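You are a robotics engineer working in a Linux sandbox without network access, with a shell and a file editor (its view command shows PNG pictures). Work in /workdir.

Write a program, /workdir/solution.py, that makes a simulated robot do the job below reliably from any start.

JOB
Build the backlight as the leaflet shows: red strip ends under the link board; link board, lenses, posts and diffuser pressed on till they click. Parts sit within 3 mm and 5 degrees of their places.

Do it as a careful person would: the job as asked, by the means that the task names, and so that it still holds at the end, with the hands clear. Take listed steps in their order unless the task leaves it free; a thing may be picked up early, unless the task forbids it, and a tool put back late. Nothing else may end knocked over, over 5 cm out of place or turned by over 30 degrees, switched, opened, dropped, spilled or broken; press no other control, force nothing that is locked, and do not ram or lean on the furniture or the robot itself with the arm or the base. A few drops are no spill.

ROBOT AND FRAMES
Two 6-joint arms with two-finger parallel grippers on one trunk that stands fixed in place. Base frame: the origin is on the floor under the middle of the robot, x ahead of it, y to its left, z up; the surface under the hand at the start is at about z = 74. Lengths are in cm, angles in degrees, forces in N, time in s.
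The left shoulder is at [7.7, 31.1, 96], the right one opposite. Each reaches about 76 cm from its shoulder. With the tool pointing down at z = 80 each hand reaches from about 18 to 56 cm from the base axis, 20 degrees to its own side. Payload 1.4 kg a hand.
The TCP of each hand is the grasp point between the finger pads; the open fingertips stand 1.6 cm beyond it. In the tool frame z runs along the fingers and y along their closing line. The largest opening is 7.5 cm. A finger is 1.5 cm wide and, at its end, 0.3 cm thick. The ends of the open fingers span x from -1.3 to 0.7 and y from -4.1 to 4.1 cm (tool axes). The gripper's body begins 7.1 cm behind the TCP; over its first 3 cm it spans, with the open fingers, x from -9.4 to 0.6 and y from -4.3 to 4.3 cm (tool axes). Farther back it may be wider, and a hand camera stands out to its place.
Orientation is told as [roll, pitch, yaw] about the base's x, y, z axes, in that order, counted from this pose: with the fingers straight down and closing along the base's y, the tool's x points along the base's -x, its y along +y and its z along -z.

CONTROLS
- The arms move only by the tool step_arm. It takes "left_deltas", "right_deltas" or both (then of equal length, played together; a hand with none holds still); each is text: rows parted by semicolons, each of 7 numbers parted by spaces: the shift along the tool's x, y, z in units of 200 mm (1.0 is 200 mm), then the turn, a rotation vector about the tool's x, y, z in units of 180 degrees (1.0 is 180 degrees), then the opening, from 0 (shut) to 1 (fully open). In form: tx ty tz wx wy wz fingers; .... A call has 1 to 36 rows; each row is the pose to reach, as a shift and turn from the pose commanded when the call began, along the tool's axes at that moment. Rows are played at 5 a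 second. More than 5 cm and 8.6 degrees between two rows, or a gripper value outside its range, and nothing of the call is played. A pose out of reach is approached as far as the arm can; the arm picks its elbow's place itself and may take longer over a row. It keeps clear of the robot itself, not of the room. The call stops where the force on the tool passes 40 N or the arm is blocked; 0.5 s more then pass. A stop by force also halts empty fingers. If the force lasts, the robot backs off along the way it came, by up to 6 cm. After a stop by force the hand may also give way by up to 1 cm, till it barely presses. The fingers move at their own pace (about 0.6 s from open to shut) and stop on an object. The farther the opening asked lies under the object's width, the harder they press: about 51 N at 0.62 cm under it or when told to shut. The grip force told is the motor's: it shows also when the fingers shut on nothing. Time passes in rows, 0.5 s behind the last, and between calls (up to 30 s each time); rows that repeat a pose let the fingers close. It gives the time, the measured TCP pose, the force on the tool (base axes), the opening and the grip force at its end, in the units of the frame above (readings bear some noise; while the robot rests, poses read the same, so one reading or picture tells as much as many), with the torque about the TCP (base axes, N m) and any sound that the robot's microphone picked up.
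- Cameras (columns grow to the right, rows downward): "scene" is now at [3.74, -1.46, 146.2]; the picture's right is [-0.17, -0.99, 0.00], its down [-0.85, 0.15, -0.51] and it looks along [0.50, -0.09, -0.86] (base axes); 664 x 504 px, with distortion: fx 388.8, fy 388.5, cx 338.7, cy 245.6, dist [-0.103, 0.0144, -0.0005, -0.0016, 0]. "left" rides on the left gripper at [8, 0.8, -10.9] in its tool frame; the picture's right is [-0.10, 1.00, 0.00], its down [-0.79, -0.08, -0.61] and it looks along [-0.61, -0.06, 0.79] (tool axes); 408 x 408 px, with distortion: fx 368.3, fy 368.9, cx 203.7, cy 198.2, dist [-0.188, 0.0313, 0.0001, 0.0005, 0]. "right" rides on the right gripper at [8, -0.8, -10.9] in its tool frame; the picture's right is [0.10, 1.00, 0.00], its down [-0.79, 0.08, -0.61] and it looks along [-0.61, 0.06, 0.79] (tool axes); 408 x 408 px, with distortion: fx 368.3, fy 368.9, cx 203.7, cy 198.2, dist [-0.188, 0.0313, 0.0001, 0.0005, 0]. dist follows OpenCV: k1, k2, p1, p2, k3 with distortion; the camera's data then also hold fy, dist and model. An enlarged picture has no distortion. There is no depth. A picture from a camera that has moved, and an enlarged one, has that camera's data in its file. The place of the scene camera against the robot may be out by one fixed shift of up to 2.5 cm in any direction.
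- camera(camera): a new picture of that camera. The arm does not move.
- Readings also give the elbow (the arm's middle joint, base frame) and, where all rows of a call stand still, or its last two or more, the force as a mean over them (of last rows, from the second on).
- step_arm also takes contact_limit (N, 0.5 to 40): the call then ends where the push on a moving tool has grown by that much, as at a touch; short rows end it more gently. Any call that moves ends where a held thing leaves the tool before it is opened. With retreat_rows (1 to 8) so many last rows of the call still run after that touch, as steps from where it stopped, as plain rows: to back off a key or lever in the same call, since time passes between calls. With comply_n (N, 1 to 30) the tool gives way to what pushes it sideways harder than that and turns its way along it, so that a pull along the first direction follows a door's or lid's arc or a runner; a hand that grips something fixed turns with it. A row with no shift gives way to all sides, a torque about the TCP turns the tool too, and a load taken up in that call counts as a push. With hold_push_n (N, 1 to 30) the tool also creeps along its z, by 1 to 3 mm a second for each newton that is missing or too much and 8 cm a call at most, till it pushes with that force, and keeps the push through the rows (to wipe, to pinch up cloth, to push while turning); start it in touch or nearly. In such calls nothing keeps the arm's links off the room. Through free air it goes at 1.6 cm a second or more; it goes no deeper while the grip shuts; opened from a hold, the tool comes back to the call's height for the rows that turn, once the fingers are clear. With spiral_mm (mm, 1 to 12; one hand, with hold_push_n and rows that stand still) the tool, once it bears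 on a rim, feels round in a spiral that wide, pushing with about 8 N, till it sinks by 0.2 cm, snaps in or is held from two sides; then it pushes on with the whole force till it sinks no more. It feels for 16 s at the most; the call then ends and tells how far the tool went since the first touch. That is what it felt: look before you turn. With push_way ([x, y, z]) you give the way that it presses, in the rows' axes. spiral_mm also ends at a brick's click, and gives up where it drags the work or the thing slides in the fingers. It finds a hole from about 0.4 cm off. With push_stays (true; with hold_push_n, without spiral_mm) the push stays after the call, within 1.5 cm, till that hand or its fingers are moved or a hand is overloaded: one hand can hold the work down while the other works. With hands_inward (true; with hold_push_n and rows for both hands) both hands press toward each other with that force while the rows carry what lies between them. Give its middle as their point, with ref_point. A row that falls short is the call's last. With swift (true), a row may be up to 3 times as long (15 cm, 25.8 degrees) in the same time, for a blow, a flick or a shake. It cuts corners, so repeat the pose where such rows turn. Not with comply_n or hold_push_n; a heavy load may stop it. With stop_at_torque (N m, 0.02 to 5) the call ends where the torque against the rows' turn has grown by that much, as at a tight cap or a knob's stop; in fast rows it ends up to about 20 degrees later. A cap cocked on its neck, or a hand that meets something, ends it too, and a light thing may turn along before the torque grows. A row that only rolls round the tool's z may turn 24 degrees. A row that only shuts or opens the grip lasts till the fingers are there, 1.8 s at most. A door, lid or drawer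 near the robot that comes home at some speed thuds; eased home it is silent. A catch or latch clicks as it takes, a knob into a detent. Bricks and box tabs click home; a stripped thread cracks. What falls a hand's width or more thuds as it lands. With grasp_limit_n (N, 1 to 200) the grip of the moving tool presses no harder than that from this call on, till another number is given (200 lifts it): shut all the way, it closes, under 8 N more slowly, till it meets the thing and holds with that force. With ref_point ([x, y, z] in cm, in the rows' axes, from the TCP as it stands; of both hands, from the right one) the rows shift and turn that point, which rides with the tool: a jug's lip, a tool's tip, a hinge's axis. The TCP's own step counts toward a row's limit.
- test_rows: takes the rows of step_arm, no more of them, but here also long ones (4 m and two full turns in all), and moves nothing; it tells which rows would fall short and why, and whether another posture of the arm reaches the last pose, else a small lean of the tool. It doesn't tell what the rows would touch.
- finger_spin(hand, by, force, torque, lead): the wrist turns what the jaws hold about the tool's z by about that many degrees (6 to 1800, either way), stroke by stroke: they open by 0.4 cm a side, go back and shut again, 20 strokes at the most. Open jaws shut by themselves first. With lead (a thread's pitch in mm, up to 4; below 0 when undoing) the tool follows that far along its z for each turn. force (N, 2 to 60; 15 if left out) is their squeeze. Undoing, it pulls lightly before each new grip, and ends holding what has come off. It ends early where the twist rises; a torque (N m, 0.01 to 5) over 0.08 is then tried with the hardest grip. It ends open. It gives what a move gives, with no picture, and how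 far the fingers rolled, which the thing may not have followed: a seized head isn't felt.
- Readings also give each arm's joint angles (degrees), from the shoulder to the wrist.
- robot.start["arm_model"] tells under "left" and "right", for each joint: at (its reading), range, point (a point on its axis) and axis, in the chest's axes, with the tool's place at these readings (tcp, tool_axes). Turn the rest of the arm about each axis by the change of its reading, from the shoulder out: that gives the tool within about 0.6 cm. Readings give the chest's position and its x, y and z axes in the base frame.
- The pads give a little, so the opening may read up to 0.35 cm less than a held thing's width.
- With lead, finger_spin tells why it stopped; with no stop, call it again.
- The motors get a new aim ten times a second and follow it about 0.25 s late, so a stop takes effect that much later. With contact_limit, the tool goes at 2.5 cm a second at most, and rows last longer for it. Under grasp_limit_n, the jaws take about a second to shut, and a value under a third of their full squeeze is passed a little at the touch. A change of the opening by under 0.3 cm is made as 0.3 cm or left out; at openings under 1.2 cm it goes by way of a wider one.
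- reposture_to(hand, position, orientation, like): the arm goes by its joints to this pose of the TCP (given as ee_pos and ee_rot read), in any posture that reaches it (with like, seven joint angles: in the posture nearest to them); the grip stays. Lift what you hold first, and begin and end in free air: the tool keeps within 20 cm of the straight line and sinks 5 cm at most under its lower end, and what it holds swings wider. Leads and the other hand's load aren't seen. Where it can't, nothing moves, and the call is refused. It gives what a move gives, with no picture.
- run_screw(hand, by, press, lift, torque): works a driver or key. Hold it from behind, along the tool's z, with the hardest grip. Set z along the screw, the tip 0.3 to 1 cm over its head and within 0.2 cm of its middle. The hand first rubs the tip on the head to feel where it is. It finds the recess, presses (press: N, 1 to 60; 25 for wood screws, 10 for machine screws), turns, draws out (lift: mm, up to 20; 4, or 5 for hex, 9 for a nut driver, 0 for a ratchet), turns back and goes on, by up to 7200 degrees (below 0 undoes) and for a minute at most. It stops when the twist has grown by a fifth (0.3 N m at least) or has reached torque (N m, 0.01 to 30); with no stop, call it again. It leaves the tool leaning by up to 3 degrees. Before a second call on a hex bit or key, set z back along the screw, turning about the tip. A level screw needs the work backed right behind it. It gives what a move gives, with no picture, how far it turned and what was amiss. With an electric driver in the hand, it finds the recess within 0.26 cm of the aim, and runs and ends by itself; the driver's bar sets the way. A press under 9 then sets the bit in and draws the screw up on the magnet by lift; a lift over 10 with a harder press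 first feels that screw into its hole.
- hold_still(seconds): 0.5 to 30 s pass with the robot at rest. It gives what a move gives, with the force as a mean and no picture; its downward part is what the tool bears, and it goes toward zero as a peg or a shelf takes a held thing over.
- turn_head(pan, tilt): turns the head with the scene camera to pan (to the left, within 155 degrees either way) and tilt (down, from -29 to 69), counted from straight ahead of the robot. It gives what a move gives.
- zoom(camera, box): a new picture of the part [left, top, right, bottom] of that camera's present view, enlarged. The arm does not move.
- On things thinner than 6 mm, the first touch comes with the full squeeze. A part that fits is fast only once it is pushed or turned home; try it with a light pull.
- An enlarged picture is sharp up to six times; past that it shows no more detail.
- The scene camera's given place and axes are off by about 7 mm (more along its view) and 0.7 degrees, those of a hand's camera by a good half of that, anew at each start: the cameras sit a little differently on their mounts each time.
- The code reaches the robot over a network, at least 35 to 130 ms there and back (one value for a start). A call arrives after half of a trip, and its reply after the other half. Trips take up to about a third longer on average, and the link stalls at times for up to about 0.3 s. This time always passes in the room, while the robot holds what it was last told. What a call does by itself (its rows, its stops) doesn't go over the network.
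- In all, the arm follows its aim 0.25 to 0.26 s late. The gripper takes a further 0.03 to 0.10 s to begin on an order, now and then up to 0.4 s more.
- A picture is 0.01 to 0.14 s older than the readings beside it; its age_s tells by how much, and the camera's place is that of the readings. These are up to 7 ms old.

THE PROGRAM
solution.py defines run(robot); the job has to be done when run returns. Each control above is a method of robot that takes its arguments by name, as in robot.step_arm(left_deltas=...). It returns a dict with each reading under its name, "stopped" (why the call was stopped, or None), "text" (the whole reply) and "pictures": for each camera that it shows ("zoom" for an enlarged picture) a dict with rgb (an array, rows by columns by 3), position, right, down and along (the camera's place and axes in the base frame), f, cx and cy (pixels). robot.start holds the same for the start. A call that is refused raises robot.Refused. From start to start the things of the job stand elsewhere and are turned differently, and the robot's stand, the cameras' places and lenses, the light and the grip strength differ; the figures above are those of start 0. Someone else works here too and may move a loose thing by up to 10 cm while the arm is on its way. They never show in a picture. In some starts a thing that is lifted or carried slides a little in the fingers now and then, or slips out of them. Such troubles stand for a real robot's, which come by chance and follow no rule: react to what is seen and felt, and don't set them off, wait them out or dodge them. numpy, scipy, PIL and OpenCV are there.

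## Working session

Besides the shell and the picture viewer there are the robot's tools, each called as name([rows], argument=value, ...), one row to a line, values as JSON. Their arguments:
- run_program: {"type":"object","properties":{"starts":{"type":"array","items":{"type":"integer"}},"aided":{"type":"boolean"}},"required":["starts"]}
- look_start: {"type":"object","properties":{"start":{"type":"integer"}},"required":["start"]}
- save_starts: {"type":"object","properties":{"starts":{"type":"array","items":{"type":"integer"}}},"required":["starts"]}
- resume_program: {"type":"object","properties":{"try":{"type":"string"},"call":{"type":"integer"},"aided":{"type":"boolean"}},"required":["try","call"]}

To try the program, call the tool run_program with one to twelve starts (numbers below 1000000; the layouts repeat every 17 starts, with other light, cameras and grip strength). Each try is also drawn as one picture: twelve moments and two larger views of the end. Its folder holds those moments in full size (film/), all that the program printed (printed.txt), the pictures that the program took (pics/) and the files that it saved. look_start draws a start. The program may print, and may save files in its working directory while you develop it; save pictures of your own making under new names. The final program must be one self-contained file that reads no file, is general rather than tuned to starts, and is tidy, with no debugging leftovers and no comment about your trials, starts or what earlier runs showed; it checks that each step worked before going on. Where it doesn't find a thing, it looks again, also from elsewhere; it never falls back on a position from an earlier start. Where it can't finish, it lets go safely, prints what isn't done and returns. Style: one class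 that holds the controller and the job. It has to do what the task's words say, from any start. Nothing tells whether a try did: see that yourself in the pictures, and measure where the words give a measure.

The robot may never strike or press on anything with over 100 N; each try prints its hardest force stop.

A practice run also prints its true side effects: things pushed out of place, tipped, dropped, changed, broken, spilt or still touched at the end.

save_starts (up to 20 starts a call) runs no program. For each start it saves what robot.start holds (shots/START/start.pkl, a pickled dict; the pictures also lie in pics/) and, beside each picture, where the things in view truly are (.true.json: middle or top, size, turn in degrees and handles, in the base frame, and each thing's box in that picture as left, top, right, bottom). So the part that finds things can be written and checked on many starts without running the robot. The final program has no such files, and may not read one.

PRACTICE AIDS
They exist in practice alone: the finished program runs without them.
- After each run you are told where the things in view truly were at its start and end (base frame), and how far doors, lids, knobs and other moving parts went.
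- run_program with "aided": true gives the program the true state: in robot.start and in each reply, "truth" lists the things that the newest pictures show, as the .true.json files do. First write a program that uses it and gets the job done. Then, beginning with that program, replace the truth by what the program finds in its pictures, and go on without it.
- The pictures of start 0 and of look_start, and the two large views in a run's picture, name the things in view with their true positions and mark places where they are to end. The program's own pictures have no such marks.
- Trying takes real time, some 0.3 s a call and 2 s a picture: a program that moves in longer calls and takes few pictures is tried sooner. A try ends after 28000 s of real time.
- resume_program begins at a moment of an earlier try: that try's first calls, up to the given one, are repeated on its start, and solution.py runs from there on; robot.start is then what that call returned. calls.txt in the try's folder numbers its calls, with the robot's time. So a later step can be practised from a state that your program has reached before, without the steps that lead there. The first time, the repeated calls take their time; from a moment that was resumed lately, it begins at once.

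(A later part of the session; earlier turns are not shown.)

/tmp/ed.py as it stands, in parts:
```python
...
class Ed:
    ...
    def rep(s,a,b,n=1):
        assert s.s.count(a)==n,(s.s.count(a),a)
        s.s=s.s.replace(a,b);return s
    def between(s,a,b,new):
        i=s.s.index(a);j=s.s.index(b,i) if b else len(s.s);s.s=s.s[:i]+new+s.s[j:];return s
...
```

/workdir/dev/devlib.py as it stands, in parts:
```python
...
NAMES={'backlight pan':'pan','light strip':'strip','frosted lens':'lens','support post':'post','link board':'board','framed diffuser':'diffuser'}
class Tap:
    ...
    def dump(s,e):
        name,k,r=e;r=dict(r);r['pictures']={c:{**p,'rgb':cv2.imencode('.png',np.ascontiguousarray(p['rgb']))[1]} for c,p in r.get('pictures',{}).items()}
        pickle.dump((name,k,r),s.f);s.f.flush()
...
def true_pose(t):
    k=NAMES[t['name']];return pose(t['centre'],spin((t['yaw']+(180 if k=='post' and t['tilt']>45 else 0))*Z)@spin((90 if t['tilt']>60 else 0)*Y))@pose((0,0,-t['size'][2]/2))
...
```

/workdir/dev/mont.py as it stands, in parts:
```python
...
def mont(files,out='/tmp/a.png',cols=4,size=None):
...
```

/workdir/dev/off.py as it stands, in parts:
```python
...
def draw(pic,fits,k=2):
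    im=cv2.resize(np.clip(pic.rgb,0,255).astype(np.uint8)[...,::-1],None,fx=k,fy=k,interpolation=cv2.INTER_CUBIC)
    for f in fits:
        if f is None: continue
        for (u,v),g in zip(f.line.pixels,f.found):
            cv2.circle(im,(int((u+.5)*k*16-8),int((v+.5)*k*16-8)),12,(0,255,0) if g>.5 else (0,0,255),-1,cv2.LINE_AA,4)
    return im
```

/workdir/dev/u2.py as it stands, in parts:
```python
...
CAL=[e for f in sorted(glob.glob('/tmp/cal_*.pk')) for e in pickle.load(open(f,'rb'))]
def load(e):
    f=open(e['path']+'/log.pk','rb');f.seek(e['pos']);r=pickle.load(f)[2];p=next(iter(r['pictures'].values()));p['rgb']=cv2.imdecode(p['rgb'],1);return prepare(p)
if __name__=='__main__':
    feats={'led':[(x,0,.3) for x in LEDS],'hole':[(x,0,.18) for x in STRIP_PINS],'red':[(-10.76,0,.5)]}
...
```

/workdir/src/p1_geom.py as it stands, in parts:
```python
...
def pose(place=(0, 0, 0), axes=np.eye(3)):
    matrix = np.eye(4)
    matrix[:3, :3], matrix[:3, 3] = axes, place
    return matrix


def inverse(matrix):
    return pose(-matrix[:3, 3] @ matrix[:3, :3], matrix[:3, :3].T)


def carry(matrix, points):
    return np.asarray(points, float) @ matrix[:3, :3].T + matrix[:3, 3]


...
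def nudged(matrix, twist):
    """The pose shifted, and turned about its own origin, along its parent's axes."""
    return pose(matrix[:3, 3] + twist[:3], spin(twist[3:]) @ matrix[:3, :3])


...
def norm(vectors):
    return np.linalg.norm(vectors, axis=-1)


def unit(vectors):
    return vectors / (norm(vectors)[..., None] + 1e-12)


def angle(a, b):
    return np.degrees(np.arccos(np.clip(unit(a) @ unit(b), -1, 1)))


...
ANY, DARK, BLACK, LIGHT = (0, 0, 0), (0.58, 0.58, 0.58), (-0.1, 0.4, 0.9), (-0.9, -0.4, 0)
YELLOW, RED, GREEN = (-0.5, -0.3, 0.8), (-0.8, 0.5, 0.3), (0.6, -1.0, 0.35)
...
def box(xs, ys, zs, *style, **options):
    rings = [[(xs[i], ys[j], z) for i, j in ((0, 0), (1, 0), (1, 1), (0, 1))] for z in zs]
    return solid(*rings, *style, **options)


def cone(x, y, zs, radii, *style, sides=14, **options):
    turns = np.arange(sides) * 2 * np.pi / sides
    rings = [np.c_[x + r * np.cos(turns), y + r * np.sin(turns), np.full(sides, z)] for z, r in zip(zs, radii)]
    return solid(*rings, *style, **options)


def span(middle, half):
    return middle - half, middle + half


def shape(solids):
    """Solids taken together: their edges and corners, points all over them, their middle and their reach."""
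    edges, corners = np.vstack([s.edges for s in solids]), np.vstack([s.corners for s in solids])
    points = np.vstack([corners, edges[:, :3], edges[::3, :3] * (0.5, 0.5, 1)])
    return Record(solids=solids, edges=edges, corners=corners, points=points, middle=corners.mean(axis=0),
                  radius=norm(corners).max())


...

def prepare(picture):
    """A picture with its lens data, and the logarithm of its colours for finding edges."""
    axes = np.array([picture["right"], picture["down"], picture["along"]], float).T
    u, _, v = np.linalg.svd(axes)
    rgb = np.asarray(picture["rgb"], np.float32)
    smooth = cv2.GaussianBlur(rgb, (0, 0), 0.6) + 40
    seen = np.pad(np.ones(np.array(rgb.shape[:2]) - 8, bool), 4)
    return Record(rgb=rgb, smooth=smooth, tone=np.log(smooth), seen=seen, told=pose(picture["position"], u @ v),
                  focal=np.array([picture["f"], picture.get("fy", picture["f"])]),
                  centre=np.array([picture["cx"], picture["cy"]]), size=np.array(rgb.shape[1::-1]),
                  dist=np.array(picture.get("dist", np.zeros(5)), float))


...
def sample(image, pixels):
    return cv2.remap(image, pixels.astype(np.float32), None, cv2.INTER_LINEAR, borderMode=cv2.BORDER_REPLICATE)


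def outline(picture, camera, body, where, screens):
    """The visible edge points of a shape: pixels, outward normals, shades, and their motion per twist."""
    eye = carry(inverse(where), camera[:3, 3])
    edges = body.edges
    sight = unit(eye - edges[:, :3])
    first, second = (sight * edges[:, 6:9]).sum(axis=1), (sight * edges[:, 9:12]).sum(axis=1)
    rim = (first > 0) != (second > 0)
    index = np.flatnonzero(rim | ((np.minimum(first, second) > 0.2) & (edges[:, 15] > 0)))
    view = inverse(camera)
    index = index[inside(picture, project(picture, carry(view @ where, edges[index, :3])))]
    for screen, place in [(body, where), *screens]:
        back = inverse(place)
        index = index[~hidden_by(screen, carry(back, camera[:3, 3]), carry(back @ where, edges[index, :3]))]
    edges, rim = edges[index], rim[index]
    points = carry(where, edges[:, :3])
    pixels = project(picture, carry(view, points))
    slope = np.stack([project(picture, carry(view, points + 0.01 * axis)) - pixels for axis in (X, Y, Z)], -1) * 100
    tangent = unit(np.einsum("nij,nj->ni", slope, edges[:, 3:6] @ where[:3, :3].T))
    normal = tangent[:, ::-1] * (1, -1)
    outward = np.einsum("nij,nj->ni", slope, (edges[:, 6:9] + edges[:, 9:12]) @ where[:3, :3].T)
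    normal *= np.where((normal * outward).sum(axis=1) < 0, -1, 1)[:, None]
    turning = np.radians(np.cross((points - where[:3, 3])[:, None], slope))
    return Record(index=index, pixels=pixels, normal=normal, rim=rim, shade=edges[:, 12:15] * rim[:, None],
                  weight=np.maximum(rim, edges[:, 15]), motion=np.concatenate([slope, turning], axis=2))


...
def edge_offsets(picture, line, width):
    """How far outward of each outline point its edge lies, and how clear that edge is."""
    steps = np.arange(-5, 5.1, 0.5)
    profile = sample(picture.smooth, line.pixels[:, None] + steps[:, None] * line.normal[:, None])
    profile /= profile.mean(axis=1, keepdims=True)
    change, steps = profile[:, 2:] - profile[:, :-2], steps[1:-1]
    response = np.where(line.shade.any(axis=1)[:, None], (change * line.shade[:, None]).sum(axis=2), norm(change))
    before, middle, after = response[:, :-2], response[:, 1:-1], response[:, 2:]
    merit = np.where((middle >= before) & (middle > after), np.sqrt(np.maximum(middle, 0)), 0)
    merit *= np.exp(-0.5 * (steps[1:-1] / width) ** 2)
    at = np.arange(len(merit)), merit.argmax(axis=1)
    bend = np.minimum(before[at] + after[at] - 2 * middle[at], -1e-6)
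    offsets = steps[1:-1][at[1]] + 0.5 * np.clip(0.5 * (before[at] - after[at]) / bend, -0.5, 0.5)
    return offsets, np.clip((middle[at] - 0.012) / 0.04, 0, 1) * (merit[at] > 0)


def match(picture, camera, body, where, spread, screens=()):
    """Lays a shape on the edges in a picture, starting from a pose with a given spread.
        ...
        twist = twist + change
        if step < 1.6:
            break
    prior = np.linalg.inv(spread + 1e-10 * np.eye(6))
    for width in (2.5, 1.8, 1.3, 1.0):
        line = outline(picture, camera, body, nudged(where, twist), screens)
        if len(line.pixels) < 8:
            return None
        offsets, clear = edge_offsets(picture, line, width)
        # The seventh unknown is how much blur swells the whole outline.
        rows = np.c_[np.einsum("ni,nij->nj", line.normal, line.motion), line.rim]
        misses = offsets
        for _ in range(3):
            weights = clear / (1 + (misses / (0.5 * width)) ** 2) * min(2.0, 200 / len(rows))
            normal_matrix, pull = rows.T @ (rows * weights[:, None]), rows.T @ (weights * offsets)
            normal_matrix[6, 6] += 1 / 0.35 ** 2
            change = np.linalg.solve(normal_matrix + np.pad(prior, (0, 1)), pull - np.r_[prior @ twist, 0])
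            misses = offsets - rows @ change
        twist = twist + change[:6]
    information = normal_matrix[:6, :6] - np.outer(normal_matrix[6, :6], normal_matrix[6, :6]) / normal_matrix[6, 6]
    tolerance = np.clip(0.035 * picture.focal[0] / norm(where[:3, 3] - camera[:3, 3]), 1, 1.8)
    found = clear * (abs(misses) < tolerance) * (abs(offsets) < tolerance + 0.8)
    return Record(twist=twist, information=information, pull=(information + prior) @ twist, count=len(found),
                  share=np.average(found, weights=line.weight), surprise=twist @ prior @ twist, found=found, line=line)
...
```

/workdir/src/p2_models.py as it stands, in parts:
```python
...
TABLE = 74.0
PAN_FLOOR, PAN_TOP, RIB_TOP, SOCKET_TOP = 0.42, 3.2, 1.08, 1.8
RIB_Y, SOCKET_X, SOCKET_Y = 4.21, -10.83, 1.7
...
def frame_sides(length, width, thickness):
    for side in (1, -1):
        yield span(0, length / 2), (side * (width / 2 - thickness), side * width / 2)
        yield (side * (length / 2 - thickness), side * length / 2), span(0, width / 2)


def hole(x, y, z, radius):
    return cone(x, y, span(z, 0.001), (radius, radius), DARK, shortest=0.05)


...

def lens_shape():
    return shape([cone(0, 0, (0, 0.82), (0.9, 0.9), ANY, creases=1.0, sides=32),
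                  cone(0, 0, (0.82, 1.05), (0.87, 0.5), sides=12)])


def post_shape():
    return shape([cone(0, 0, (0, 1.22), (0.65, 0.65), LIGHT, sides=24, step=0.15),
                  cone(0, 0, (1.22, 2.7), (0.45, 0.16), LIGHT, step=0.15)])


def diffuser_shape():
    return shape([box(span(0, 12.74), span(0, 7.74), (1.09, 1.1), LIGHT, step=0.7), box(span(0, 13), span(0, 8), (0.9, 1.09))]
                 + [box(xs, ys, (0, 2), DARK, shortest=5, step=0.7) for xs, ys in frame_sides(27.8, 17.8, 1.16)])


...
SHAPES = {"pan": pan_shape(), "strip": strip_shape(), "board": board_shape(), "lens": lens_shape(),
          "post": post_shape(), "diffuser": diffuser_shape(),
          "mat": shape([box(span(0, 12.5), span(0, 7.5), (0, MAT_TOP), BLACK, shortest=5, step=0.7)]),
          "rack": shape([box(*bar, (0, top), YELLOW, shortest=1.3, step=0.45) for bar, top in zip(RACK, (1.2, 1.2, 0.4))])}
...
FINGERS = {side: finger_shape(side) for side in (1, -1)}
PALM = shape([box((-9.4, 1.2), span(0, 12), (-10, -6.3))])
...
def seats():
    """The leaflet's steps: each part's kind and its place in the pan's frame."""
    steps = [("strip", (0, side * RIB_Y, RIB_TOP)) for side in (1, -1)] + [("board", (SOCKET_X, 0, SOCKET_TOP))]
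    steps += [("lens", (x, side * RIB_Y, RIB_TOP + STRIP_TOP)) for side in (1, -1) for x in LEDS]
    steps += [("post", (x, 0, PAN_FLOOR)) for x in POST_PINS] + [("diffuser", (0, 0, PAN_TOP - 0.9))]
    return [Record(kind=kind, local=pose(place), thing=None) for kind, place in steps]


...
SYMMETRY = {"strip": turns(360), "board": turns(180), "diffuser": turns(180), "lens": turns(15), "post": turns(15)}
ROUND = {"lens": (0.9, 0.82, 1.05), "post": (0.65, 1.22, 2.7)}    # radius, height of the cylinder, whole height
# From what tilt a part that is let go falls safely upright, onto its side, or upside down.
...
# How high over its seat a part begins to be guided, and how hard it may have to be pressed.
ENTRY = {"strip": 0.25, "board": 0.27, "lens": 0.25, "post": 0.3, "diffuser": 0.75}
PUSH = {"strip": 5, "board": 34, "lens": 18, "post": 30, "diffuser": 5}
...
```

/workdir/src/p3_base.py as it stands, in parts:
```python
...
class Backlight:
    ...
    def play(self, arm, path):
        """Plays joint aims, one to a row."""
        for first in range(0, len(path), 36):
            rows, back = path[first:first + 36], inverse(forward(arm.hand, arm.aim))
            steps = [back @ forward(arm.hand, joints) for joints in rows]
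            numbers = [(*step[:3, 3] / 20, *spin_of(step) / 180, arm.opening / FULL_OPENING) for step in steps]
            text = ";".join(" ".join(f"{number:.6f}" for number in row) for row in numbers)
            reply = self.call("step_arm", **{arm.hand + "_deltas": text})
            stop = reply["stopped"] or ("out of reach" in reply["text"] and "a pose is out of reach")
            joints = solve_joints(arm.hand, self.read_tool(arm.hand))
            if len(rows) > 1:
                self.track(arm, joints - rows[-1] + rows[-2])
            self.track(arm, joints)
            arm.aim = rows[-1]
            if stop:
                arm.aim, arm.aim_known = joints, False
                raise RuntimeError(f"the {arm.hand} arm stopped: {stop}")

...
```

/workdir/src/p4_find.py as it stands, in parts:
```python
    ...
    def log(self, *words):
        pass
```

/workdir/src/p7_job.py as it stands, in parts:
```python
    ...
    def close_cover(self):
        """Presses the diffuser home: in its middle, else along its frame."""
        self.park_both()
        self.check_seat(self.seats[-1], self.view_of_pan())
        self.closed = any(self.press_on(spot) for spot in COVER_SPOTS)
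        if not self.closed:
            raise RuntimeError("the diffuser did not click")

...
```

View /tmp/a.png

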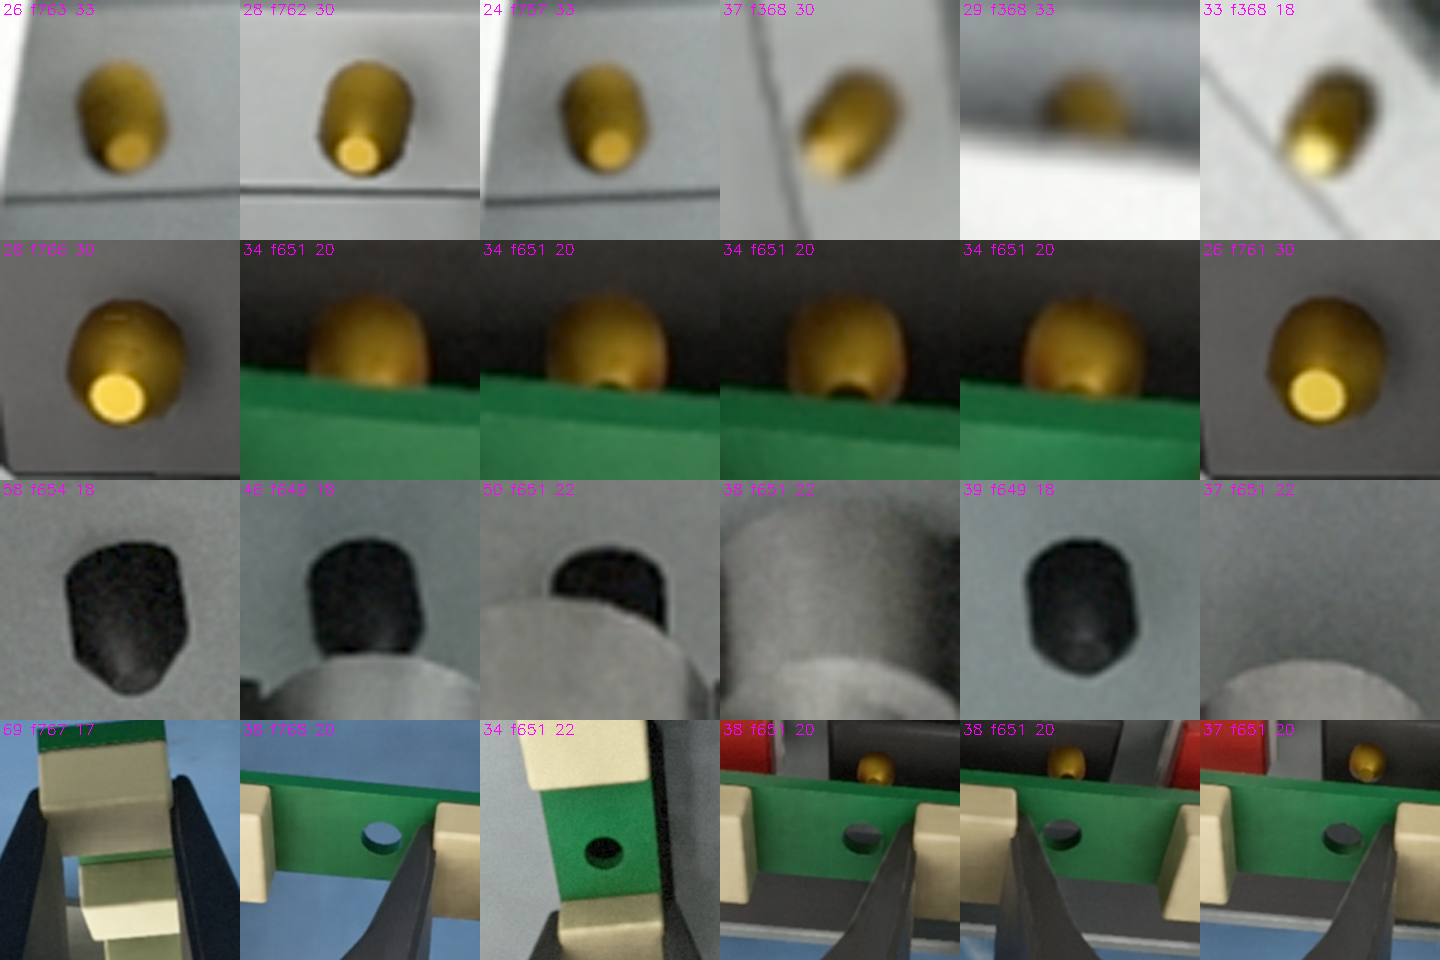

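```bash
cd /workdir/dev; cat > u4.py <<'EOF'
from u2 import *
import json
def peg(x,y,zs,radii,shade,sides=14,**o):
    pieces=[cone(x,y,zs[k:k+2],radii[k:k+2],shade,sides=sides,step=1,**o) for k in range(len(zs)-1)]
    for piece,z in zip(pieces[1:],zs[1:]): piece.edges=piece.edges[piece.edges[:,2]>z+1e-6]
    return pieces
P0={'strip':dict(w=.9,t=.17,r0=-11.4,r1=-10.12,rw=.77,rh=.7,h0=-8.5,h1=7.,hr=.26,l0=-6,l1=-.8,l2=4.4,l3=9.6,lr=.29,lh=.25,lr2=.145,lh2=.49),
 'pan':dict(fl=.42,wall=.26,ry=4.2,rt=1.08,p0=-8.5,p1=7.,pr=.2,ph=1.42,pr2=.09,ph2=1.6,sx=-10.8,sw=.75,sl=2.45,st=1.8,sy=1.7,sr=.245,sh=2.1,sr2=.1,sh2=2.3,b0=-5.,b1=1.8,b2=8.6,br=.255,bh=.8,br2=.09,bh2=1.05),
 'board':dict(w=.8,t=.3,kw=.785,k0=.85,k1=3.33,k2=5.03,kh=1.08,hy=1.7,hr=.29),
 'lens':dict(h=.82),'post':dict(h=1.22,r0=.45,r1=.16,top=2.7)}
def build(kind,p):
    p=Record(**p)
    if kind=='strip': return shape([box(span(0,11.5),span(0,p.w),(0,p.t),LIGHT,shortest=1,step=.44),box((p.r0,p.r1),span(0,p.rw),(p.t,p.rh),RED,step=.29)]+[hole(x,0,p.t,p.hr) for x in(p.h0,p.h1)]+[s for x in(p.l0,p.l1,p.l2,p.l3) for s in peg(x,0,(p.t,p.lh,p.lh2),(p.lr,p.lr,p.lr2),YELLOW)])
    if kind=='pan':
        S=[box(span(0,13.4),span(0,8.4),(0,p.fl)),box(span(p.sx,p.sw),span(0,p.sl),(p.fl,p.st),DARK,step=.32)]
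        for xs,ys in frame_sides(27,17,p.wall):
            wall=box(xs,ys,(p.fl,3.19),DARK,shortest=5,step=.7);wall.edges=wall.edges[(abs(wall.edges[:,:3])<(13.49,8.49,1)).all(axis=1)];S+=[wall,box(xs,ys,(3.19,3.2),LIGHT,shortest=5,step=.7)]
        for s in(1,-1):
            S+=[box((-11.6,11.2),span(s*p.ry,.55),(p.fl,p.rt))]+peg(p.sx,s*p.sy,(p.st,p.sh,p.sh2),(p.sr,p.sr,p.sr2),YELLOW)
            for x in(p.p0,p.p1): S+=peg(x,s*p.ry,(p.rt,p.ph,p.ph2),(p.pr,p.pr,p.pr2),YELLOW)
        for x in(p.b0,p.b1,p.b2): S+=peg(x,0,(p.fl,p.bh,p.bh2),(p.br,p.br,p.br2),DARK)
        return shape(S)
    if kind=='board': return shape([box(span(0,p.w),span(0,5.1),(0,p.t),GREEN,shortest=1,step=.29)]+[box(span(0,p.kw),ys,(p.t,p.kh),LIGHT,creases=.3,step=.34) for ys in((-p.k2,-p.k1),(-p.k0,p.k0),(p.k1,p.k2))]+[hole(0,y,p.t,p.hr) for y in(-p.hy,p.hy)])
    if kind=='lens': return shape([cone(0,0,(0,p.h),(.9,.9),ANY,creases=1.,sides=32),cone(0,0,(p.h,1.05),(.87,.5),sides=12)])
    if kind=='post':
        a=cone(0,0,(0,p.h),(.65,.65),ANY,sides=24,step=.15,creases=1.);b=cone(0,0,(p.h,p.top),(p.r0,p.r1),ANY,step=.145);b.edges=b.edges[b.edges[:,2]>p.h+1e-4];return shape([a,b])
def screens(e,skip):
    half=e['width']/2-.04
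    return [(FINGERS[k],e['tool']@pose(k*half*Y)) for k in(1,-1)]+[(PALM,e['tool'])]+[(SHAPES[k],w) for k,w,s,n in e['things'] if n!=skip and norm(w[:3,3]-e['tool'][:3,3])<30]
def cases(kind,count,far=24):
    C=[(e,W,st,n) for e in CAL for k,W,st,n in e['things'] if k==kind and (kind!='lens' or W[2,2]>.9) and min(norm(carry(W,SHAPES[kind].corners[::3])-e['cam'][:3,3]))<far and norm(W[:3,3]-e['tool'][:3,3])<SHAPES[kind].radius+6]
    return [C[i] for i in np.random.default_rng(0).permutation(len(C))[:count]]
def solve(kind,p,C,fixed=(),report=False):
    body=build(kind,p);names=[n for n in p if n not in fixed];D=np.array([(build(kind,{**p,n:p[n]+1e-4}).edges[:,:3]-body.edges[:,:3])/1e-4 for n in names])
    A=np.zeros((len(names)+4,)*2);b=np.zeros(len(A));SW=[];sh=[];rms=[]
    for e,W,st,n in C:
        pic=load(e);scr=screens(e,n);S=np.diag([.08]*3+[.8 if kind!='pan' else .3]*3)**2
        f=match(pic,e['cam'],body,W,S,scr)
        if not f or f.count<30 or f.share<.75: continue
        W2=nudged(W,f.twist);L=outline(pic,e['cam'],body,W2,scr);off,clear=edge_offsets(pic,L,1.2)
        pr=sample(pic.smooth,L.pixels[:,None]+(off[:,None]+np.array([-2,2]))[...,None]*L.normal[:,None]);pol=np.tanh(3*np.log(pr[:,0].mean(1)/pr[:,1].mean(1)))
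        R=np.einsum('ni,nij->nj',L.normal,L.motion);J=np.einsum('nj,pnj->np',R[:,:3]@W2[:3,:3],D[:,L.index])
        z=pic.focal[0]>450;J=np.c_[J,L.rim*z,pol*z,L.rim*(not z),pol*(not z)];R=np.c_[R,L.rim,pol];w=clear/(1+(off/.6)**2)*4
        pri=np.diag(1/np.array([.3]*3+[3]*3+[.1,.1])**2);N=R.T@(R*w[:,None])+pri;K=J.T@(R*w[:,None]);G=K@np.linalg.inv(N)
        A+=J.T@(J*w[:,None])-G@K.T;b+=J.T@(w*off)-G@R.T@(w*off);sh.append(f.share);rms.append(np.sqrt(np.average(off**2,weights=w)))
    A+=np.eye(len(A))/.1**2;d=np.linalg.solve(A,b);sd=np.sqrt(np.diag(np.linalg.inv(A)))
    p={**p,**{n:p[n]+x for n,x in zip(names,d)}}
    print(kind,len(sh),'share %.3f rms %.3f'%(np.mean(sh),np.mean(rms)),'swell zoom rim/pol, whole rim/pol',d[-4:],flush=True)
    if report: print(' '.join('%s=%.3f(%.0f)'%(n,p[n],1000*s) for n,s in zip(names,sd)))
    return p
if __name__=='__main__':
    for kind in sys.argv[1].split(','):
        f='/tmp/par_%s.json'%kind;p={**P0[kind],**(json.load(open(f)) if os.path.exists(f) and len(sys.argv)>3 else {})};C=cases(kind,int(sys.argv[2]))
        for it in range(3): p=solve(kind,p,C,report=it==2)
        json.dump(p,open(f,'w'))
EOF
(python3 u4.py strip,lens,post 450 > /tmp/u4a.txt 2>&1 &) ; python3 u4.py pan,board 450; sleep 5; cat /tmp/u4a.txt
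```

```text
pan 329 share 0.909 rms 0.425 swell zoom rim/pol, whole rim/pol [ 0.67 -0.14  0.16 -0.09]
pan 330 share 0.918 rms 0.485 swell zoom rim/pol, whole rim/pol [ 0.73 -0.15  0.21 -0.13]
pan 326 share 0.914 rms 0.557 swell zoom rim/pol, whole rim/pol [ 0.77 -0.17  0.26 -0.16]
fl=0.440(2) wall=0.223(1) ry=4.221(1) rt=1.091(3) p0=-8.529(2) p1=7.028(3) pr=0.160(1) ph=1.410(3) pr2=0.090(5) ph2=1.508(5) sx=-10.842(2) sw=0.728(1) sl=2.431(1) st=1.796(3) sy=1.709(1) sr=0.223(1) sh=2.137(4) sr2=0.133(10) sh2=2.255(11) b0=-5.014(2) b1=1.819(2) b2=8.643(3) br=0.241(1) bh=0.801(3) br2=0.106(6) bh2=0.975(6)
board 197 share 0.848 rms 0.463 swell zoom rim/pol, whole rim/pol [-0.33  0.29  0.    0.18]
board 225 share 0.861 rms 0.403 swell zoom rim/pol, whole rim/pol [-0.4   0.25 -0.12  0.19]
board 238 share 0.862 rms 0.407 swell zoom rim/pol, whole rim/pol [-0.46  0.24 -0.18  0.17]
w=0.806(1) t=0.325(1) kw=0.795(1) k0=0.884(1) k1=3.298(2) k2=5.069(3) kh=1.089(2) hy=1.695(1) hr=0.328(1)
strip 278 share 0.940 rms 0.399 swell zoom rim/pol, whole rim/pol [-0.09  0.19 -0.22  0.28]
strip 281 share 0.949 rms 0.407 swell zoom rim/pol, whole rim/pol [-0.06  0.2  -0.24  0.3 ]
strip 279 share 0.948 rms 0.409 swell zoom rim/pol, whole rim/pol [-0.07  0.18 -0.25  0.3 ]
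w=0.900(1) t=0.182(2) r0=-11.467(4) r1=-10.078(5) rw=0.794(2) rh=0.663(4) h0=-8.451(5) h1=7.025(5) hr=0.299(1) l0=-5.956(5) l1=-0.755(6) l2=4.443(6) l3=9.632(4) lr=0.296(1) lh=0.292(2) lr2=0.164(3) lh2=0.476(4)
lens 271 share 0.944 rms 0.336 swell zoom rim/pol, whole rim/pol [-0.    0.14 -0.02  0.07]
lens 271 share 0.944 rms 0.332 swell zoom rim/pol, whole rim/pol [ 0.01  0.13 -0.02  0.08]
lens 273 share 0.944 rms 0.333 swell zoom rim/pol, whole rim/pol [ 0.01  0.13 -0.03  0.07]
h=0.813(1)
post 117 share 0.918 rms 0.365 swell zoom rim/pol, whole rim/pol [ 0.02  0.14 -0.12  0.25]
post 113 share 0.923 rms 0.355 swell zoom rim/pol, whole rim/pol [-0.    0.14 -0.12  0.25]
post 111 share 0.925 rms 0.358 swell zoom rim/pol, whole rim/pol [-0.01  0.14 -0.12  0.25]
h=1.201(1) r0=0.452(1) r1=0.152(1) top=2.696(3)
```

```bash
cd /workdir/dev; python3 - <<'EOF'
s=open('u4.py').read()
s=s.replace("'strip':dict(w=.9,","'strip':dict(x0=-11.5,x1=11.5,w=.9,").replace("box(span(0,11.5),span(0,p.w),(0,p.t),LIGHT,shortest=1,step=.44)","box((p.x0,p.x1),span(0,p.w),(0,p.t),LIGHT,shortest=1,step=.44)")
s=s.replace("'pan':dict(fl=.42,","'pan':dict(L=27.,Wd=17.,top=3.2,out=0.,low=.42,fl=.42,")
s=s.replace("""        for xs,ys in frame_sides(27,17,p.wall):
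            wall=box(xs,ys,(p.fl,3.19),DARK,shortest=5,step=.7);wall.edges=wall.edges[(abs(wall.edges[:,:3])<(13.49,8.49,1)).all(axis=1)];S+=[wall,box(xs,ys,(3.19,3.2),LIGHT,shortest=5,step=.7)]""",
"""        for (xs,ys),(xs2,ys2) in zip(frame_sides(p.L,p.Wd,p.wall+p.out),frame_sides(p.L,p.Wd,p.wall)):
            wall=box(xs,ys,(p.low,p.top-.01),DARK,shortest=5,step=.7);wall.edges=wall.edges[(abs(wall.edges[:,:3])<(p.L/2-.01,p.Wd/2-.01,1)).all(axis=1)];S+=[wall,box(xs2,ys2,(p.top-.01,p.top),LIGHT,shortest=5,step=.7)]""")
s=s.replace("'board':dict(w=.8,","'board':dict(l=5.1,w=.8,").replace("box(span(0,p.w),span(0,5.1),","box(span(0,p.w),span(0,p.l),")
s=s.replace("z=pic.focal[0]>450;J=np.c_[J,L.rim*z,pol*z,L.rim*(not z),pol*(not z)];R=np.c_[R,L.rim,pol];","z=pic.focal[0]>450;off=off-SWELL[int(z)]*pol;J=np.c_[J,0*pol,pol*z,0*pol,pol*(not z)];R=np.c_[R,0*pol,pol];")
s=s.replace("def solve(","SWELL=[.22,.15]\nFIX={'strip':'h0 h1 l0 l1 l2 l3','pan':'ry p0 p1 sx sy b0 b1 b2 rt','board':'hy','lens':'','post':''}\ndef solve(").replace("solve(kind,p,C,report=it==2)","solve(kind,p,C,FIX[kind].split(),report=it==2)")
s=s.replace("A+=np.eye(len(A))/.1**2;","A+=np.eye(len(A))/.1**2;A[-4:,-4:]+=np.eye(4)/.004**2;")
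open('u4.py','w').write(s)
EOF
(python3 u4.py strip,post 500 > /tmp/u4a.txt 2>&1 &) ; python3 u4.py pan,board 500; sleep 5; cat /tmp/u4a.txt
```

```text
pan 362 share 0.910 rms 0.461 swell zoom rim/pol, whole rim/pol [ 0.    0.01  0.   -0.  ]
pan 347 share 0.942 rms 0.411 swell zoom rim/pol, whole rim/pol [0. 0. 0. 0.]
pan 342 share 0.937 rms 0.394 swell zoom rim/pol, whole rim/pol [0.   0.   0.   0.01]
L=26.927(3) Wd=16.936(3) top=3.193(3) out=0.026(100) low=0.411(100) fl=0.458(3) wall=0.217(1) pr=0.197(1) ph=1.438(4) pr2=0.095(4) ph2=1.575(5) sw=0.767(1) sl=2.456(1) st=1.814(3) sr=0.248(1) sh=2.134(4) sr2=0.091(9) sh2=2.333(10) br=0.276(0) bh=0.838(3) br2=0.120(4) bh2=1.045(5)
board 197 share 0.848 rms 0.445 swell zoom rim/pol, whole rim/pol [0.   0.01 0.   0.  ]
board 220 share 0.863 rms 0.409 swell zoom rim/pol, whole rim/pol [0.   0.01 0.   0.  ]
board 236 share 0.866 rms 0.377 swell zoom rim/pol, whole rim/pol [ 0.    0.01  0.   -0.  ]
l=5.105(3) w=0.795(0) t=0.320(1) kw=0.788(0) k0=0.878(1) k1=3.313(1) k2=5.074(2) kh=1.071(1) hr=0.311(0)
strip 310 share 0.939 rms 0.399 swell zoom rim/pol, whole rim/pol [ 0.   -0.    0.    0.02]
strip 312 share 0.950 rms 0.378 swell zoom rim/pol, whole rim/pol [ 0.   -0.    0.    0.02]
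strip 314 share 0.951 rms 0.375 swell zoom rim/pol, whole rim/pol [ 0.   -0.    0.    0.02]
x0=-11.520(4) x1=11.459(3) w=0.892(0) t=0.178(2) r0=-11.490(4) r1=-10.134(2) rw=0.782(1) rh=0.661(4) hr=0.282(1) lr=0.284(0) lh=0.291(2) lr2=0.158(3) lh2=0.463(3)
post 117 share 0.918 rms 0.362 swell zoom rim/pol, whole rim/pol [0. 0. 0. 0.]
post 116 share 0.921 rms 0.338 swell zoom rim/pol, whole rim/pol [0. 0. 0. 0.]
post 110 share 0.925 rms 0.324 swell zoom rim/pol, whole rim/pol [0. 0. 0. 0.]
h=1.200(1) r0=0.451(1) r1=0.152(1) top=2.696(2)
```

```bash
cd /workdir/dev; sed -i 's/(p.low,p.top-.01)/(p.fl,p.top-.01)/' u4.py; (python3 u4.py strip 500 x > /tmp/u4a.txt 2>&1 &) ; python3 u4.py pan 700 x; cat /tmp/u4a.txt
cat > u5.py <<'EOF'
from u4 import *
kind=sys.argv[1];body=build(kind,json.load(open('/tmp/par_%s.json'%kind)));ims=[]
for e,W,st,n in cases(kind,300):
    if st!='held' and kind!='pan': continue
    pic=load(e);f=match(pic,e['cam'],body,W,np.diag([.08]*3+[.8]*3)**2,screens(e,n))
    if f and f.count>30 and e['tool'][2,3]<81: im=draw(pic,[f],2);cv2.putText(im,'%s %d %.2f'%(e['start'],e['n'],f.share),(5,30),0,1,(255,0,255),2);ims.append(im)
    if len(ims)==6: break
mont(ims,cols=3,size=600)
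EOF
python3 u5.py board
```

```text
pan 499 share 0.920 rms 0.411 swell zoom rim/pol, whole rim/pol [0.   0.01 0.   0.01]
pan 506 share 0.926 rms 0.373 swell zoom rim/pol, whole rim/pol [0.   0.   0.   0.02]
pan 501 share 0.922 rms 0.362 swell zoom rim/pol, whole rim/pol [ 0.   -0.    0.    0.02]
L=26.897(2) Wd=16.911(2) top=3.202(2) out=0.078(1) low=0.411(100) fl=0.453(2) wall=0.197(1) pr=0.197(1) ph=1.440(3) pr2=0.093(3) ph2=1.581(4) sw=0.769(1) sl=2.459(1) st=1.813(3) sr=0.249(1) sh=2.130(3) sr2=0.090(10) sh2=2.318(10) br=0.276(0) bh=0.841(2) br2=0.115(4) bh2=1.051(4)
strip 314 share 0.950 rms 0.374 swell zoom rim/pol, whole rim/pol [ 0.   -0.01  0.    0.02]
strip 316 share 0.948 rms 0.374 swell zoom rim/pol, whole rim/pol [ 0.   -0.01  0.    0.02]
strip 315 share 0.948 rms 0.376 swell zoom rim/pol, whole rim/pol [ 0.   -0.01  0.    0.02]
x0=-11.523(4) x1=11.457(3) w=0.892(0) t=0.179(2) r0=-11.497(4) r1=-10.133(2) rw=0.782(1) rh=0.658(4) hr=0.285(1) lr=0.284(0) lh=0.295(2) lr2=0.156(3) lh2=0.464(4)
```

View /tmp/a.png

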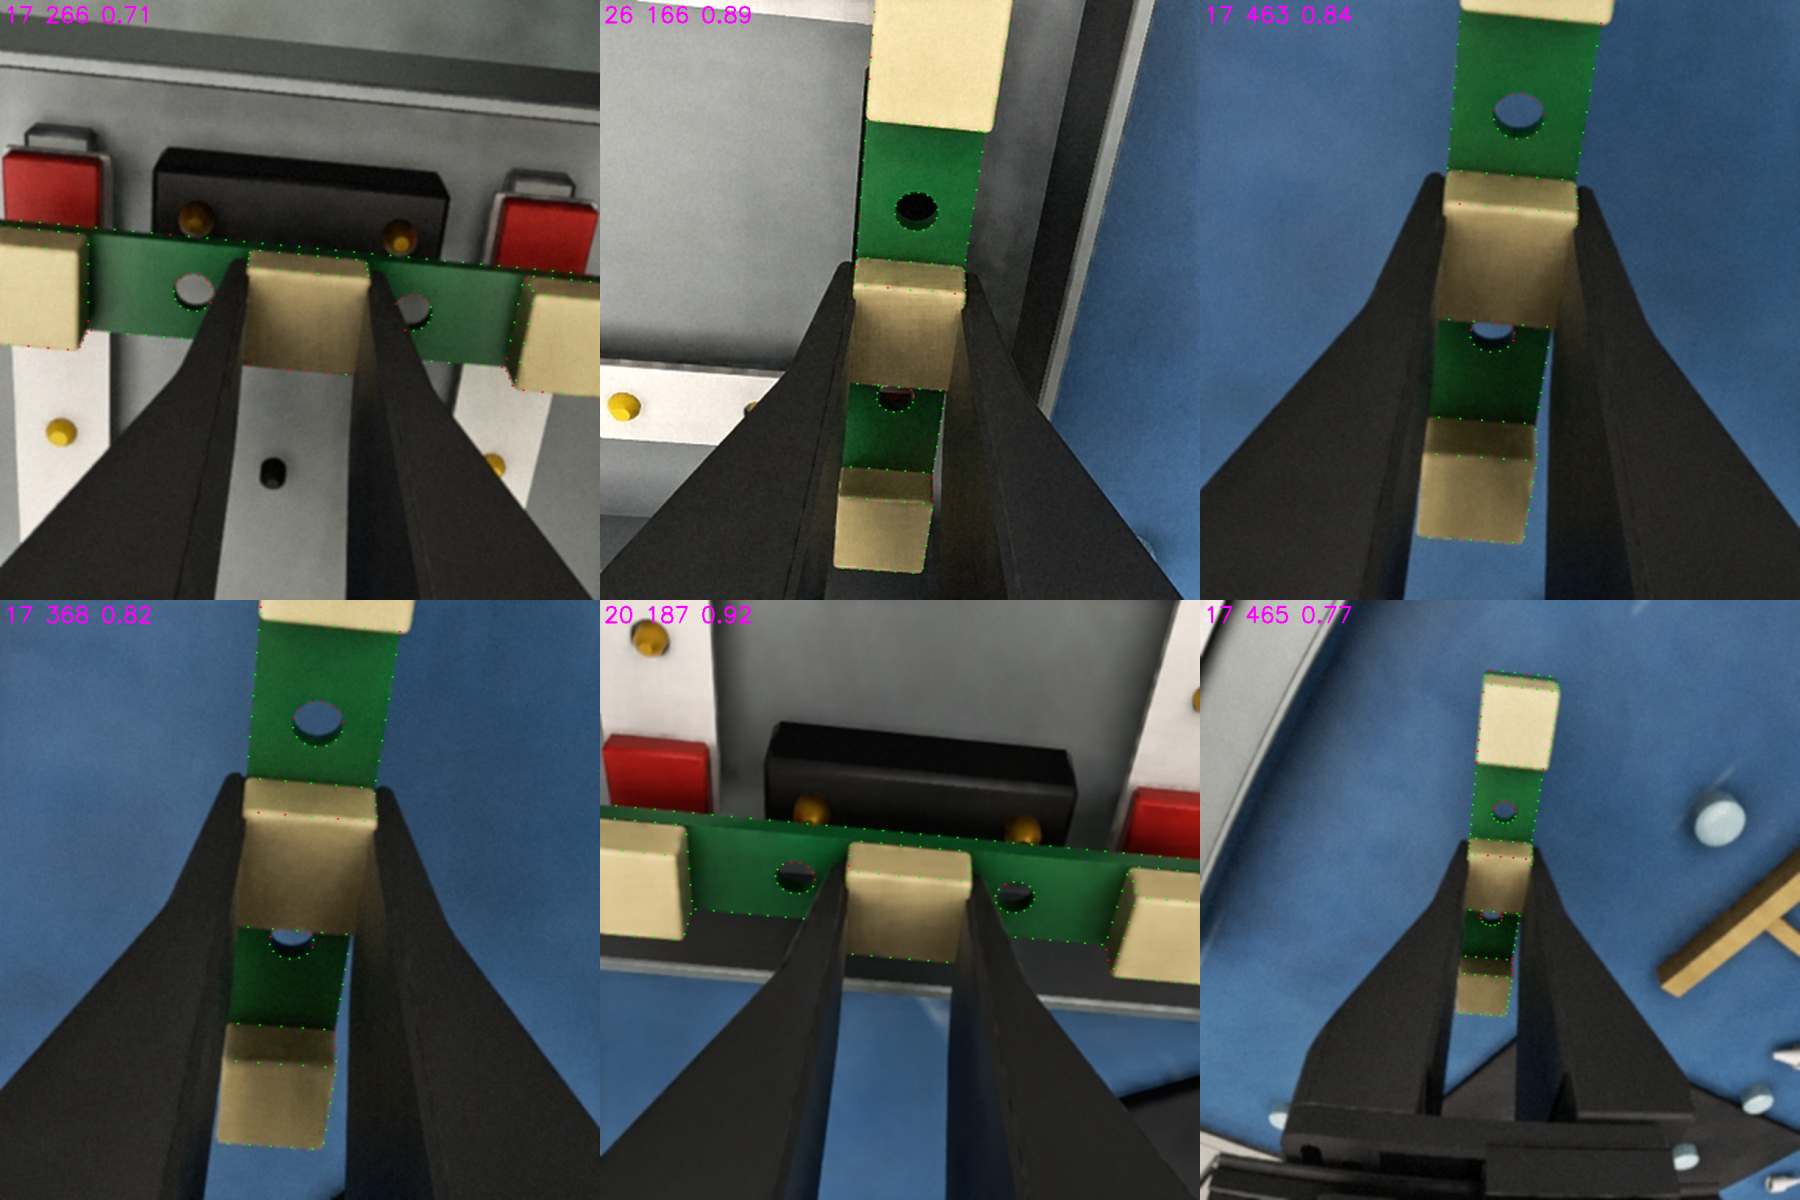

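```bash
cd /workdir/dev; cp -r ../src /tmp/src_015; cat > /tmp/e.py <<'EOF'
from ed import Ed
with Ed('p1') as e:
    e.rep('''def span(middle, half):''','''def peg(x, y, zs, radii, shade):
    """A cylinder with a tapering tip."""
    stem, tip = cone(x, y, zs[:2], radii[:1] * 2, shade), cone(x, y, zs[1:], radii, shade)
    tip.edges = tip.edges[tip.edges[:, 2] > zs[1] + 0.01]
    return [stem, tip]


def span(middle, half):''')
    e.rep('''    """How far outward of each outline point its edge lies, and how clear that edge is."""''',
          '''    """How far outward of each outline point its edge lies, how clear it is, and whether its inner side is the brighter."""''')
    e.rep('''    return offsets, np.clip((middle[at] - 0.012) / 0.04, 0, 1) * (merit[at] > 0)
''','''    inner, outer = (profile[at[0], np.clip(at[1] + 2 + side, 0, profile.shape[1] - 1)].mean(axis=1) for side in (-4, 4))
    polarity = np.tanh(3 * np.log(inner / outer))
    return offsets - BLOOM * polarity, np.clip((middle[at] - 0.012) / 0.04, 0, 1) * (merit[at] > 0), polarity
''')
    e.rep('''        offsets, clear = edge_offsets(picture, line, width)
        # The seventh unknown is how much blur swells the whole outline.
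        rows = np.c_[np.einsum("ni,nij->nj", line.normal, line.motion), line.rim]''','''        offsets, clear, polarity = edge_offsets(picture, line, width)
        # The seventh unknown is how much more than usual bright areas swell in this picture.
        rows = np.c_[np.einsum("ni,nij->nj", line.normal, line.motion), polarity]''')
    e.rep("1 / 0.35 ** 2","1 / 0.15 ** 2")
    e.rep('''def prepare(picture):''','''BLOOM = 0.2    # pixels by which a bright area spreads into a dark one


def prepare(picture):''')
    e.rep("Record(index=index, pixels=pixels, normal=normal, rim=rim,","Record(index=index, pixels=pixels, normal=normal,")
with Ed('p2') as e:
    e.between("PAN_FLOOR, PAN_TOP, RIB_TOP","COVER_SPOTS",'''PAN_FLOOR, PAN_TOP, RIB_TOP, SOCKET_TOP = 0.45, 3.2, 1.08, 1.81
RIB_Y, SOCKET_X, SOCKET_Y = 4.2, -10.8, 1.7
STRIP_PINS, POST_PINS, LEDS = (-8.5, 7.0), (-5.0, 1.8, 8.6), (-6.0, -0.8, 4.4, 9.6)
STRIP_TOP, MAT_TOP = 0.18, 0.6
''')
    e.between("def hole(","def lens_shape",'''def hole(x, y, z, radius, shade):
    return cone(x, y, span(z, 0.001), (radius, radius), shade, shortest=0.05)


def pan_shape():
    solids = [box(span(0, 13.4), span(0, 8.4), (0, PAN_FLOOR)),
              box(span(SOCKET_X, 0.77), span(0, 2.46), (PAN_FLOOR, SOCKET_TOP), DARK)]
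    for sides, rim in zip(frame_sides(26.9, 16.91, 0.275), frame_sides(26.9, 16.91, 0.2)):
        wall = box(*sides, (PAN_FLOOR, PAN_TOP - 0.01), DARK, shortest=5, step=0.7)
        wall.edges = wall.edges[(abs(wall.edges[:, :3]) < (13.4, 8.4, 1)).all(axis=1)]
        solids += [wall, box(*rim, (PAN_TOP - 0.01, PAN_TOP), LIGHT, shortest=5, step=0.7)]
    for side in (1, -1):
        solids.append(box((-11.6, 11.2), span(side * RIB_Y, 0.55), (PAN_FLOOR, RIB_TOP)))
        solids += peg(SOCKET_X, side * SOCKET_Y, (SOCKET_TOP, 2.13, 2.32), (0.25, 0.09), YELLOW)
        for x in STRIP_PINS:
            solids += peg(x, side * RIB_Y, (RIB_TOP, 1.44, 1.58), (0.197, 0.093), YELLOW)
    for x in POST_PINS:
        solids += peg(x, 0, (PAN_FLOOR, 0.84, 1.05), (0.276, 0.115), DARK)
    return shape(solids)


def strip_shape():
    return shape([box((-11.52, 11.46), span(0, 0.892), (0, STRIP_TOP), LIGHT, shortest=1, step=0.45),
                  box((-11.49, -10.135), span(0, 0.782), (STRIP_TOP, 0.66), RED)]
                 + [hole(x, 0, STRIP_TOP, 0.285, DARK) for x in STRIP_PINS]
                 + [piece for x in LEDS for piece in peg(x, 0, (STRIP_TOP, 0.295, 0.465), (0.284, 0.156), YELLOW)])


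def board_shape():
    return shape([box(span(0, 0.795), span(0, 5.1), (0, 0.32), GREEN, shortest=1)]
                 + [box(span(0, 0.788), span(y, 0.88), (0.32, 1.07), LIGHT, creases=0.3) for y in (-4.19, 0, 4.19)]
                 + [hole(0, y, 0.32, 0.31, tuple(-part for part in GREEN)) for y in (-SOCKET_Y, SOCKET_Y)])


''')
    e.between("def post_shape","def diffuser_shape",'''def post_shape():
    tip = cone(0, 0, (1.2, 2.7), (0.45, 0.15), ANY, step=0.15)
    tip.edges = tip.edges[tip.edges[:, 2] > 1.21]
    return shape([cone(0, 0, (0, 1.2), (0.65, 0.65), ANY, creases=1.0, sides=24, step=0.15), tip])


''')
    e.rep('"post": (0.65, 1.22, 2.7)','"post": (0.65, 1.2, 2.7)')
    e.rep('''ENTRY = {"strip": 0.25, "board": 0.27, "lens": 0.25, "post": 0.3, "diffuser": 0.75}''','''ENTRY = {"strip": 0.46, "board": 0.46, "lens": 0.26, "post": 0.55, "diffuser": 0.75}''')
with Ed('p3') as e:
    e.rep('''            if stop:
                arm.aim, arm.aim_known = joints, False
''','''            if stop:    # both arms then aim at where they are
                for each in self.arms.values():
                    each.aim, each.aim_known = each.joints, False
''')
EOF
cat ed.py; python3 /tmp/e.py || PYTHONPATH=. python3 /tmp/e.py
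cat > u6.py <<'EOF'
"""depth error of seated parts against the pan, and of held parts against truth, with the present models"""
from u2 import *
from u4 import screens
import collections
R=collections.defaultdict(list);ST=seats()
for i in np.random.default_rng(0).permutation(len(CAL))[:int(sys.argv[1])]:
    e=CAL[i];P=[t for t in e['things'] if t[0]=='pan'][0]
    if norm((P[1][:3,3]-e['tool'][:3,3])[:2])>15 or e['tool'][2,3]>84: continue
    pic=load(e);f=match(pic,e['cam'],SHAPES['pan'],P[1],np.diag([.06]*3+[.15]*3)**2,screens(e,P[3]))
    if not f or f.count<60 or f.share<.8: continue
    W=nudged(P[1],f.twist);B=W@inverse(P[1]);R['pan'].append((f.share,f.twist[:3]@unit(P[1][:3,3]-e['cam'][:3,3]),0,0,0))
    tp=[t for t in e['truth'] if 'pan' in t['name']]
    for k,w,st,n in e['things']:
        if st=='loose': continue
        if st=='seated':
            loc=inverse(P[1])@w;s=min([s for s in ST if s.kind==k],key=lambda s:norm(s.local[:3,3]-loc[:3,3]));loc[:3,3]=s.local[:3,3];w=W@loc
        g=match(pic,e['cam'],SHAPES[k],w,np.diag([.2]*3+[1.5]*3)**2,screens(e,n))
        if not g or g.count<(60 if k in('strip','board') else 30) or g.share<.8: continue
        w2=nudged(w,g.twist);c=SHAPES[k].corners;mid=(c.min(0)+c.max(0))/2
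        pt=carry(inverse(w),carry(w,SHAPES[k].edges[g.line.index,:3]).mean(0));los=unit(carry(w,pt)-e['cam'][:3,3])
        if st=='seated': d=carry(w2,pt)-carry(w,pt);tilt=angle(w2[:3,2],w[:3,2])
        else:
            T=[t for t in e['truth'] if NAMES.get(t['name'])==k]
            if not tp or not T or k=='diffuser': continue
            A=true_pose(tp[0])@inverse(W);m=carry(A@w2,mid);t=min(T,key=lambda t:norm(m-t['centre']));d=m-t['centre'];tilt=angle((A@w2)[:3,2],Z)-t['tilt']
        R[k,st,pic.focal[0]>450].append((g.share,d@los,d[2],norm(d-(d@los)*los),tilt))
for k in sorted(R,key=str): v=np.array(R[k]);print(k,len(v),'share los z lateral tilt: median',np.median(v,0),'mad',1.48*np.median(abs(v-np.median(v,0)),0))
EOF
python3 u6.py 900
```

```text
import sys
class Ed:
    def __init__(s,p): s.p='/workdir/src/'+[f for f in __import__('os').listdir('/workdir/src') if f.startswith(p)][0];s.s=open(s.p).read()
    def rep(s,a,b,n=1):
        assert s.s.count(a)==n,(s.s.count(a),a)
        s.s=s.s.replace(a,b);return s
    def between(s,a,b,new):
        i=s.s.index(a);j=s.s.index(b,i) if b else len(s.s);s.s=s.s[:i]+new+s.s[j:];return s
    def __enter__(s): return s
    def __exit__(s,t,*a):
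        if t is None: open(s.p,'w').write(s.s)
('board', 'held', np.False_) 3 share los z lateral tilt: median [ 0.82 -0.08  0.06  0.1  -0.29] mad [0.   0.01 0.01 0.   0.51]
('board', 'held', np.True_) 8 share los z lateral tilt: median [ 0.93 -0.06  0.05  0.09 -0.07] mad [0.02 0.07 0.05 0.02 0.46]
('board', 'seated', np.False_) 10 share los z lateral tilt: median [0.87 0.   0.02 0.03 0.54] mad [0.03 0.08 0.06 0.01 0.1 ]
('board', 'seated', np.True_) 1 share los z lateral tilt: median [ 0.91 -0.08  0.07  0.04  0.41] mad [0. 0. 0. 0. 0.]
('lens', 'held', np.False_) 20 share los z lateral tilt: median [ 0.93 -0.05  0.06  0.07 -0.16] mad [0.04 0.11 0.09 0.05 0.73]
('lens', 'held', np.True_) 63 share los z lateral tilt: median [ 0.95 -0.02  0.03  0.07  0.05] mad [0.03 0.1  0.05 0.03 0.91]
('lens', 'seated', np.False_) 66 share los z lateral tilt: median [0.94 0.01 0.01 0.05 0.57] mad [0.05 0.05 0.05 0.03 0.46]
('lens', 'seated', np.True_) 8 share los z lateral tilt: median [ 0.94 -0.05  0.05  0.06  1.49] mad [0.05 0.12 0.05 0.03 1.04]
('post', 'held', np.False_) 2 share los z lateral tilt: median [  0.84   0.79  -0.77   0.36 -11.24] mad [ 0.05  1.07  1.12  0.44 17.56]
('strip', 'held', np.False_) 165 share los z lateral tilt: median [ 0.98 -0.09  0.07  0.06 -0.05] mad [0.02 0.06 0.05 0.03 0.64]
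('strip', 'seated', np.False_) 134 share los z lateral tilt: median [ 0.96  0.1  -0.06  0.06  1.55] mad [0.04 0.14 0.09 0.01 0.74]
('strip', 'seated', np.True_) 21 share los z lateral tilt: median [ 0.96 -0.15  0.1   0.04  0.46] mad [0.02 0.08 0.02 0.02 0.24]
pan 343 share los z lateral tilt: median [ 0.95 -0.04  0.    0.    0.  ] mad [0.05 0.02 0.   0.   0.  ]
```

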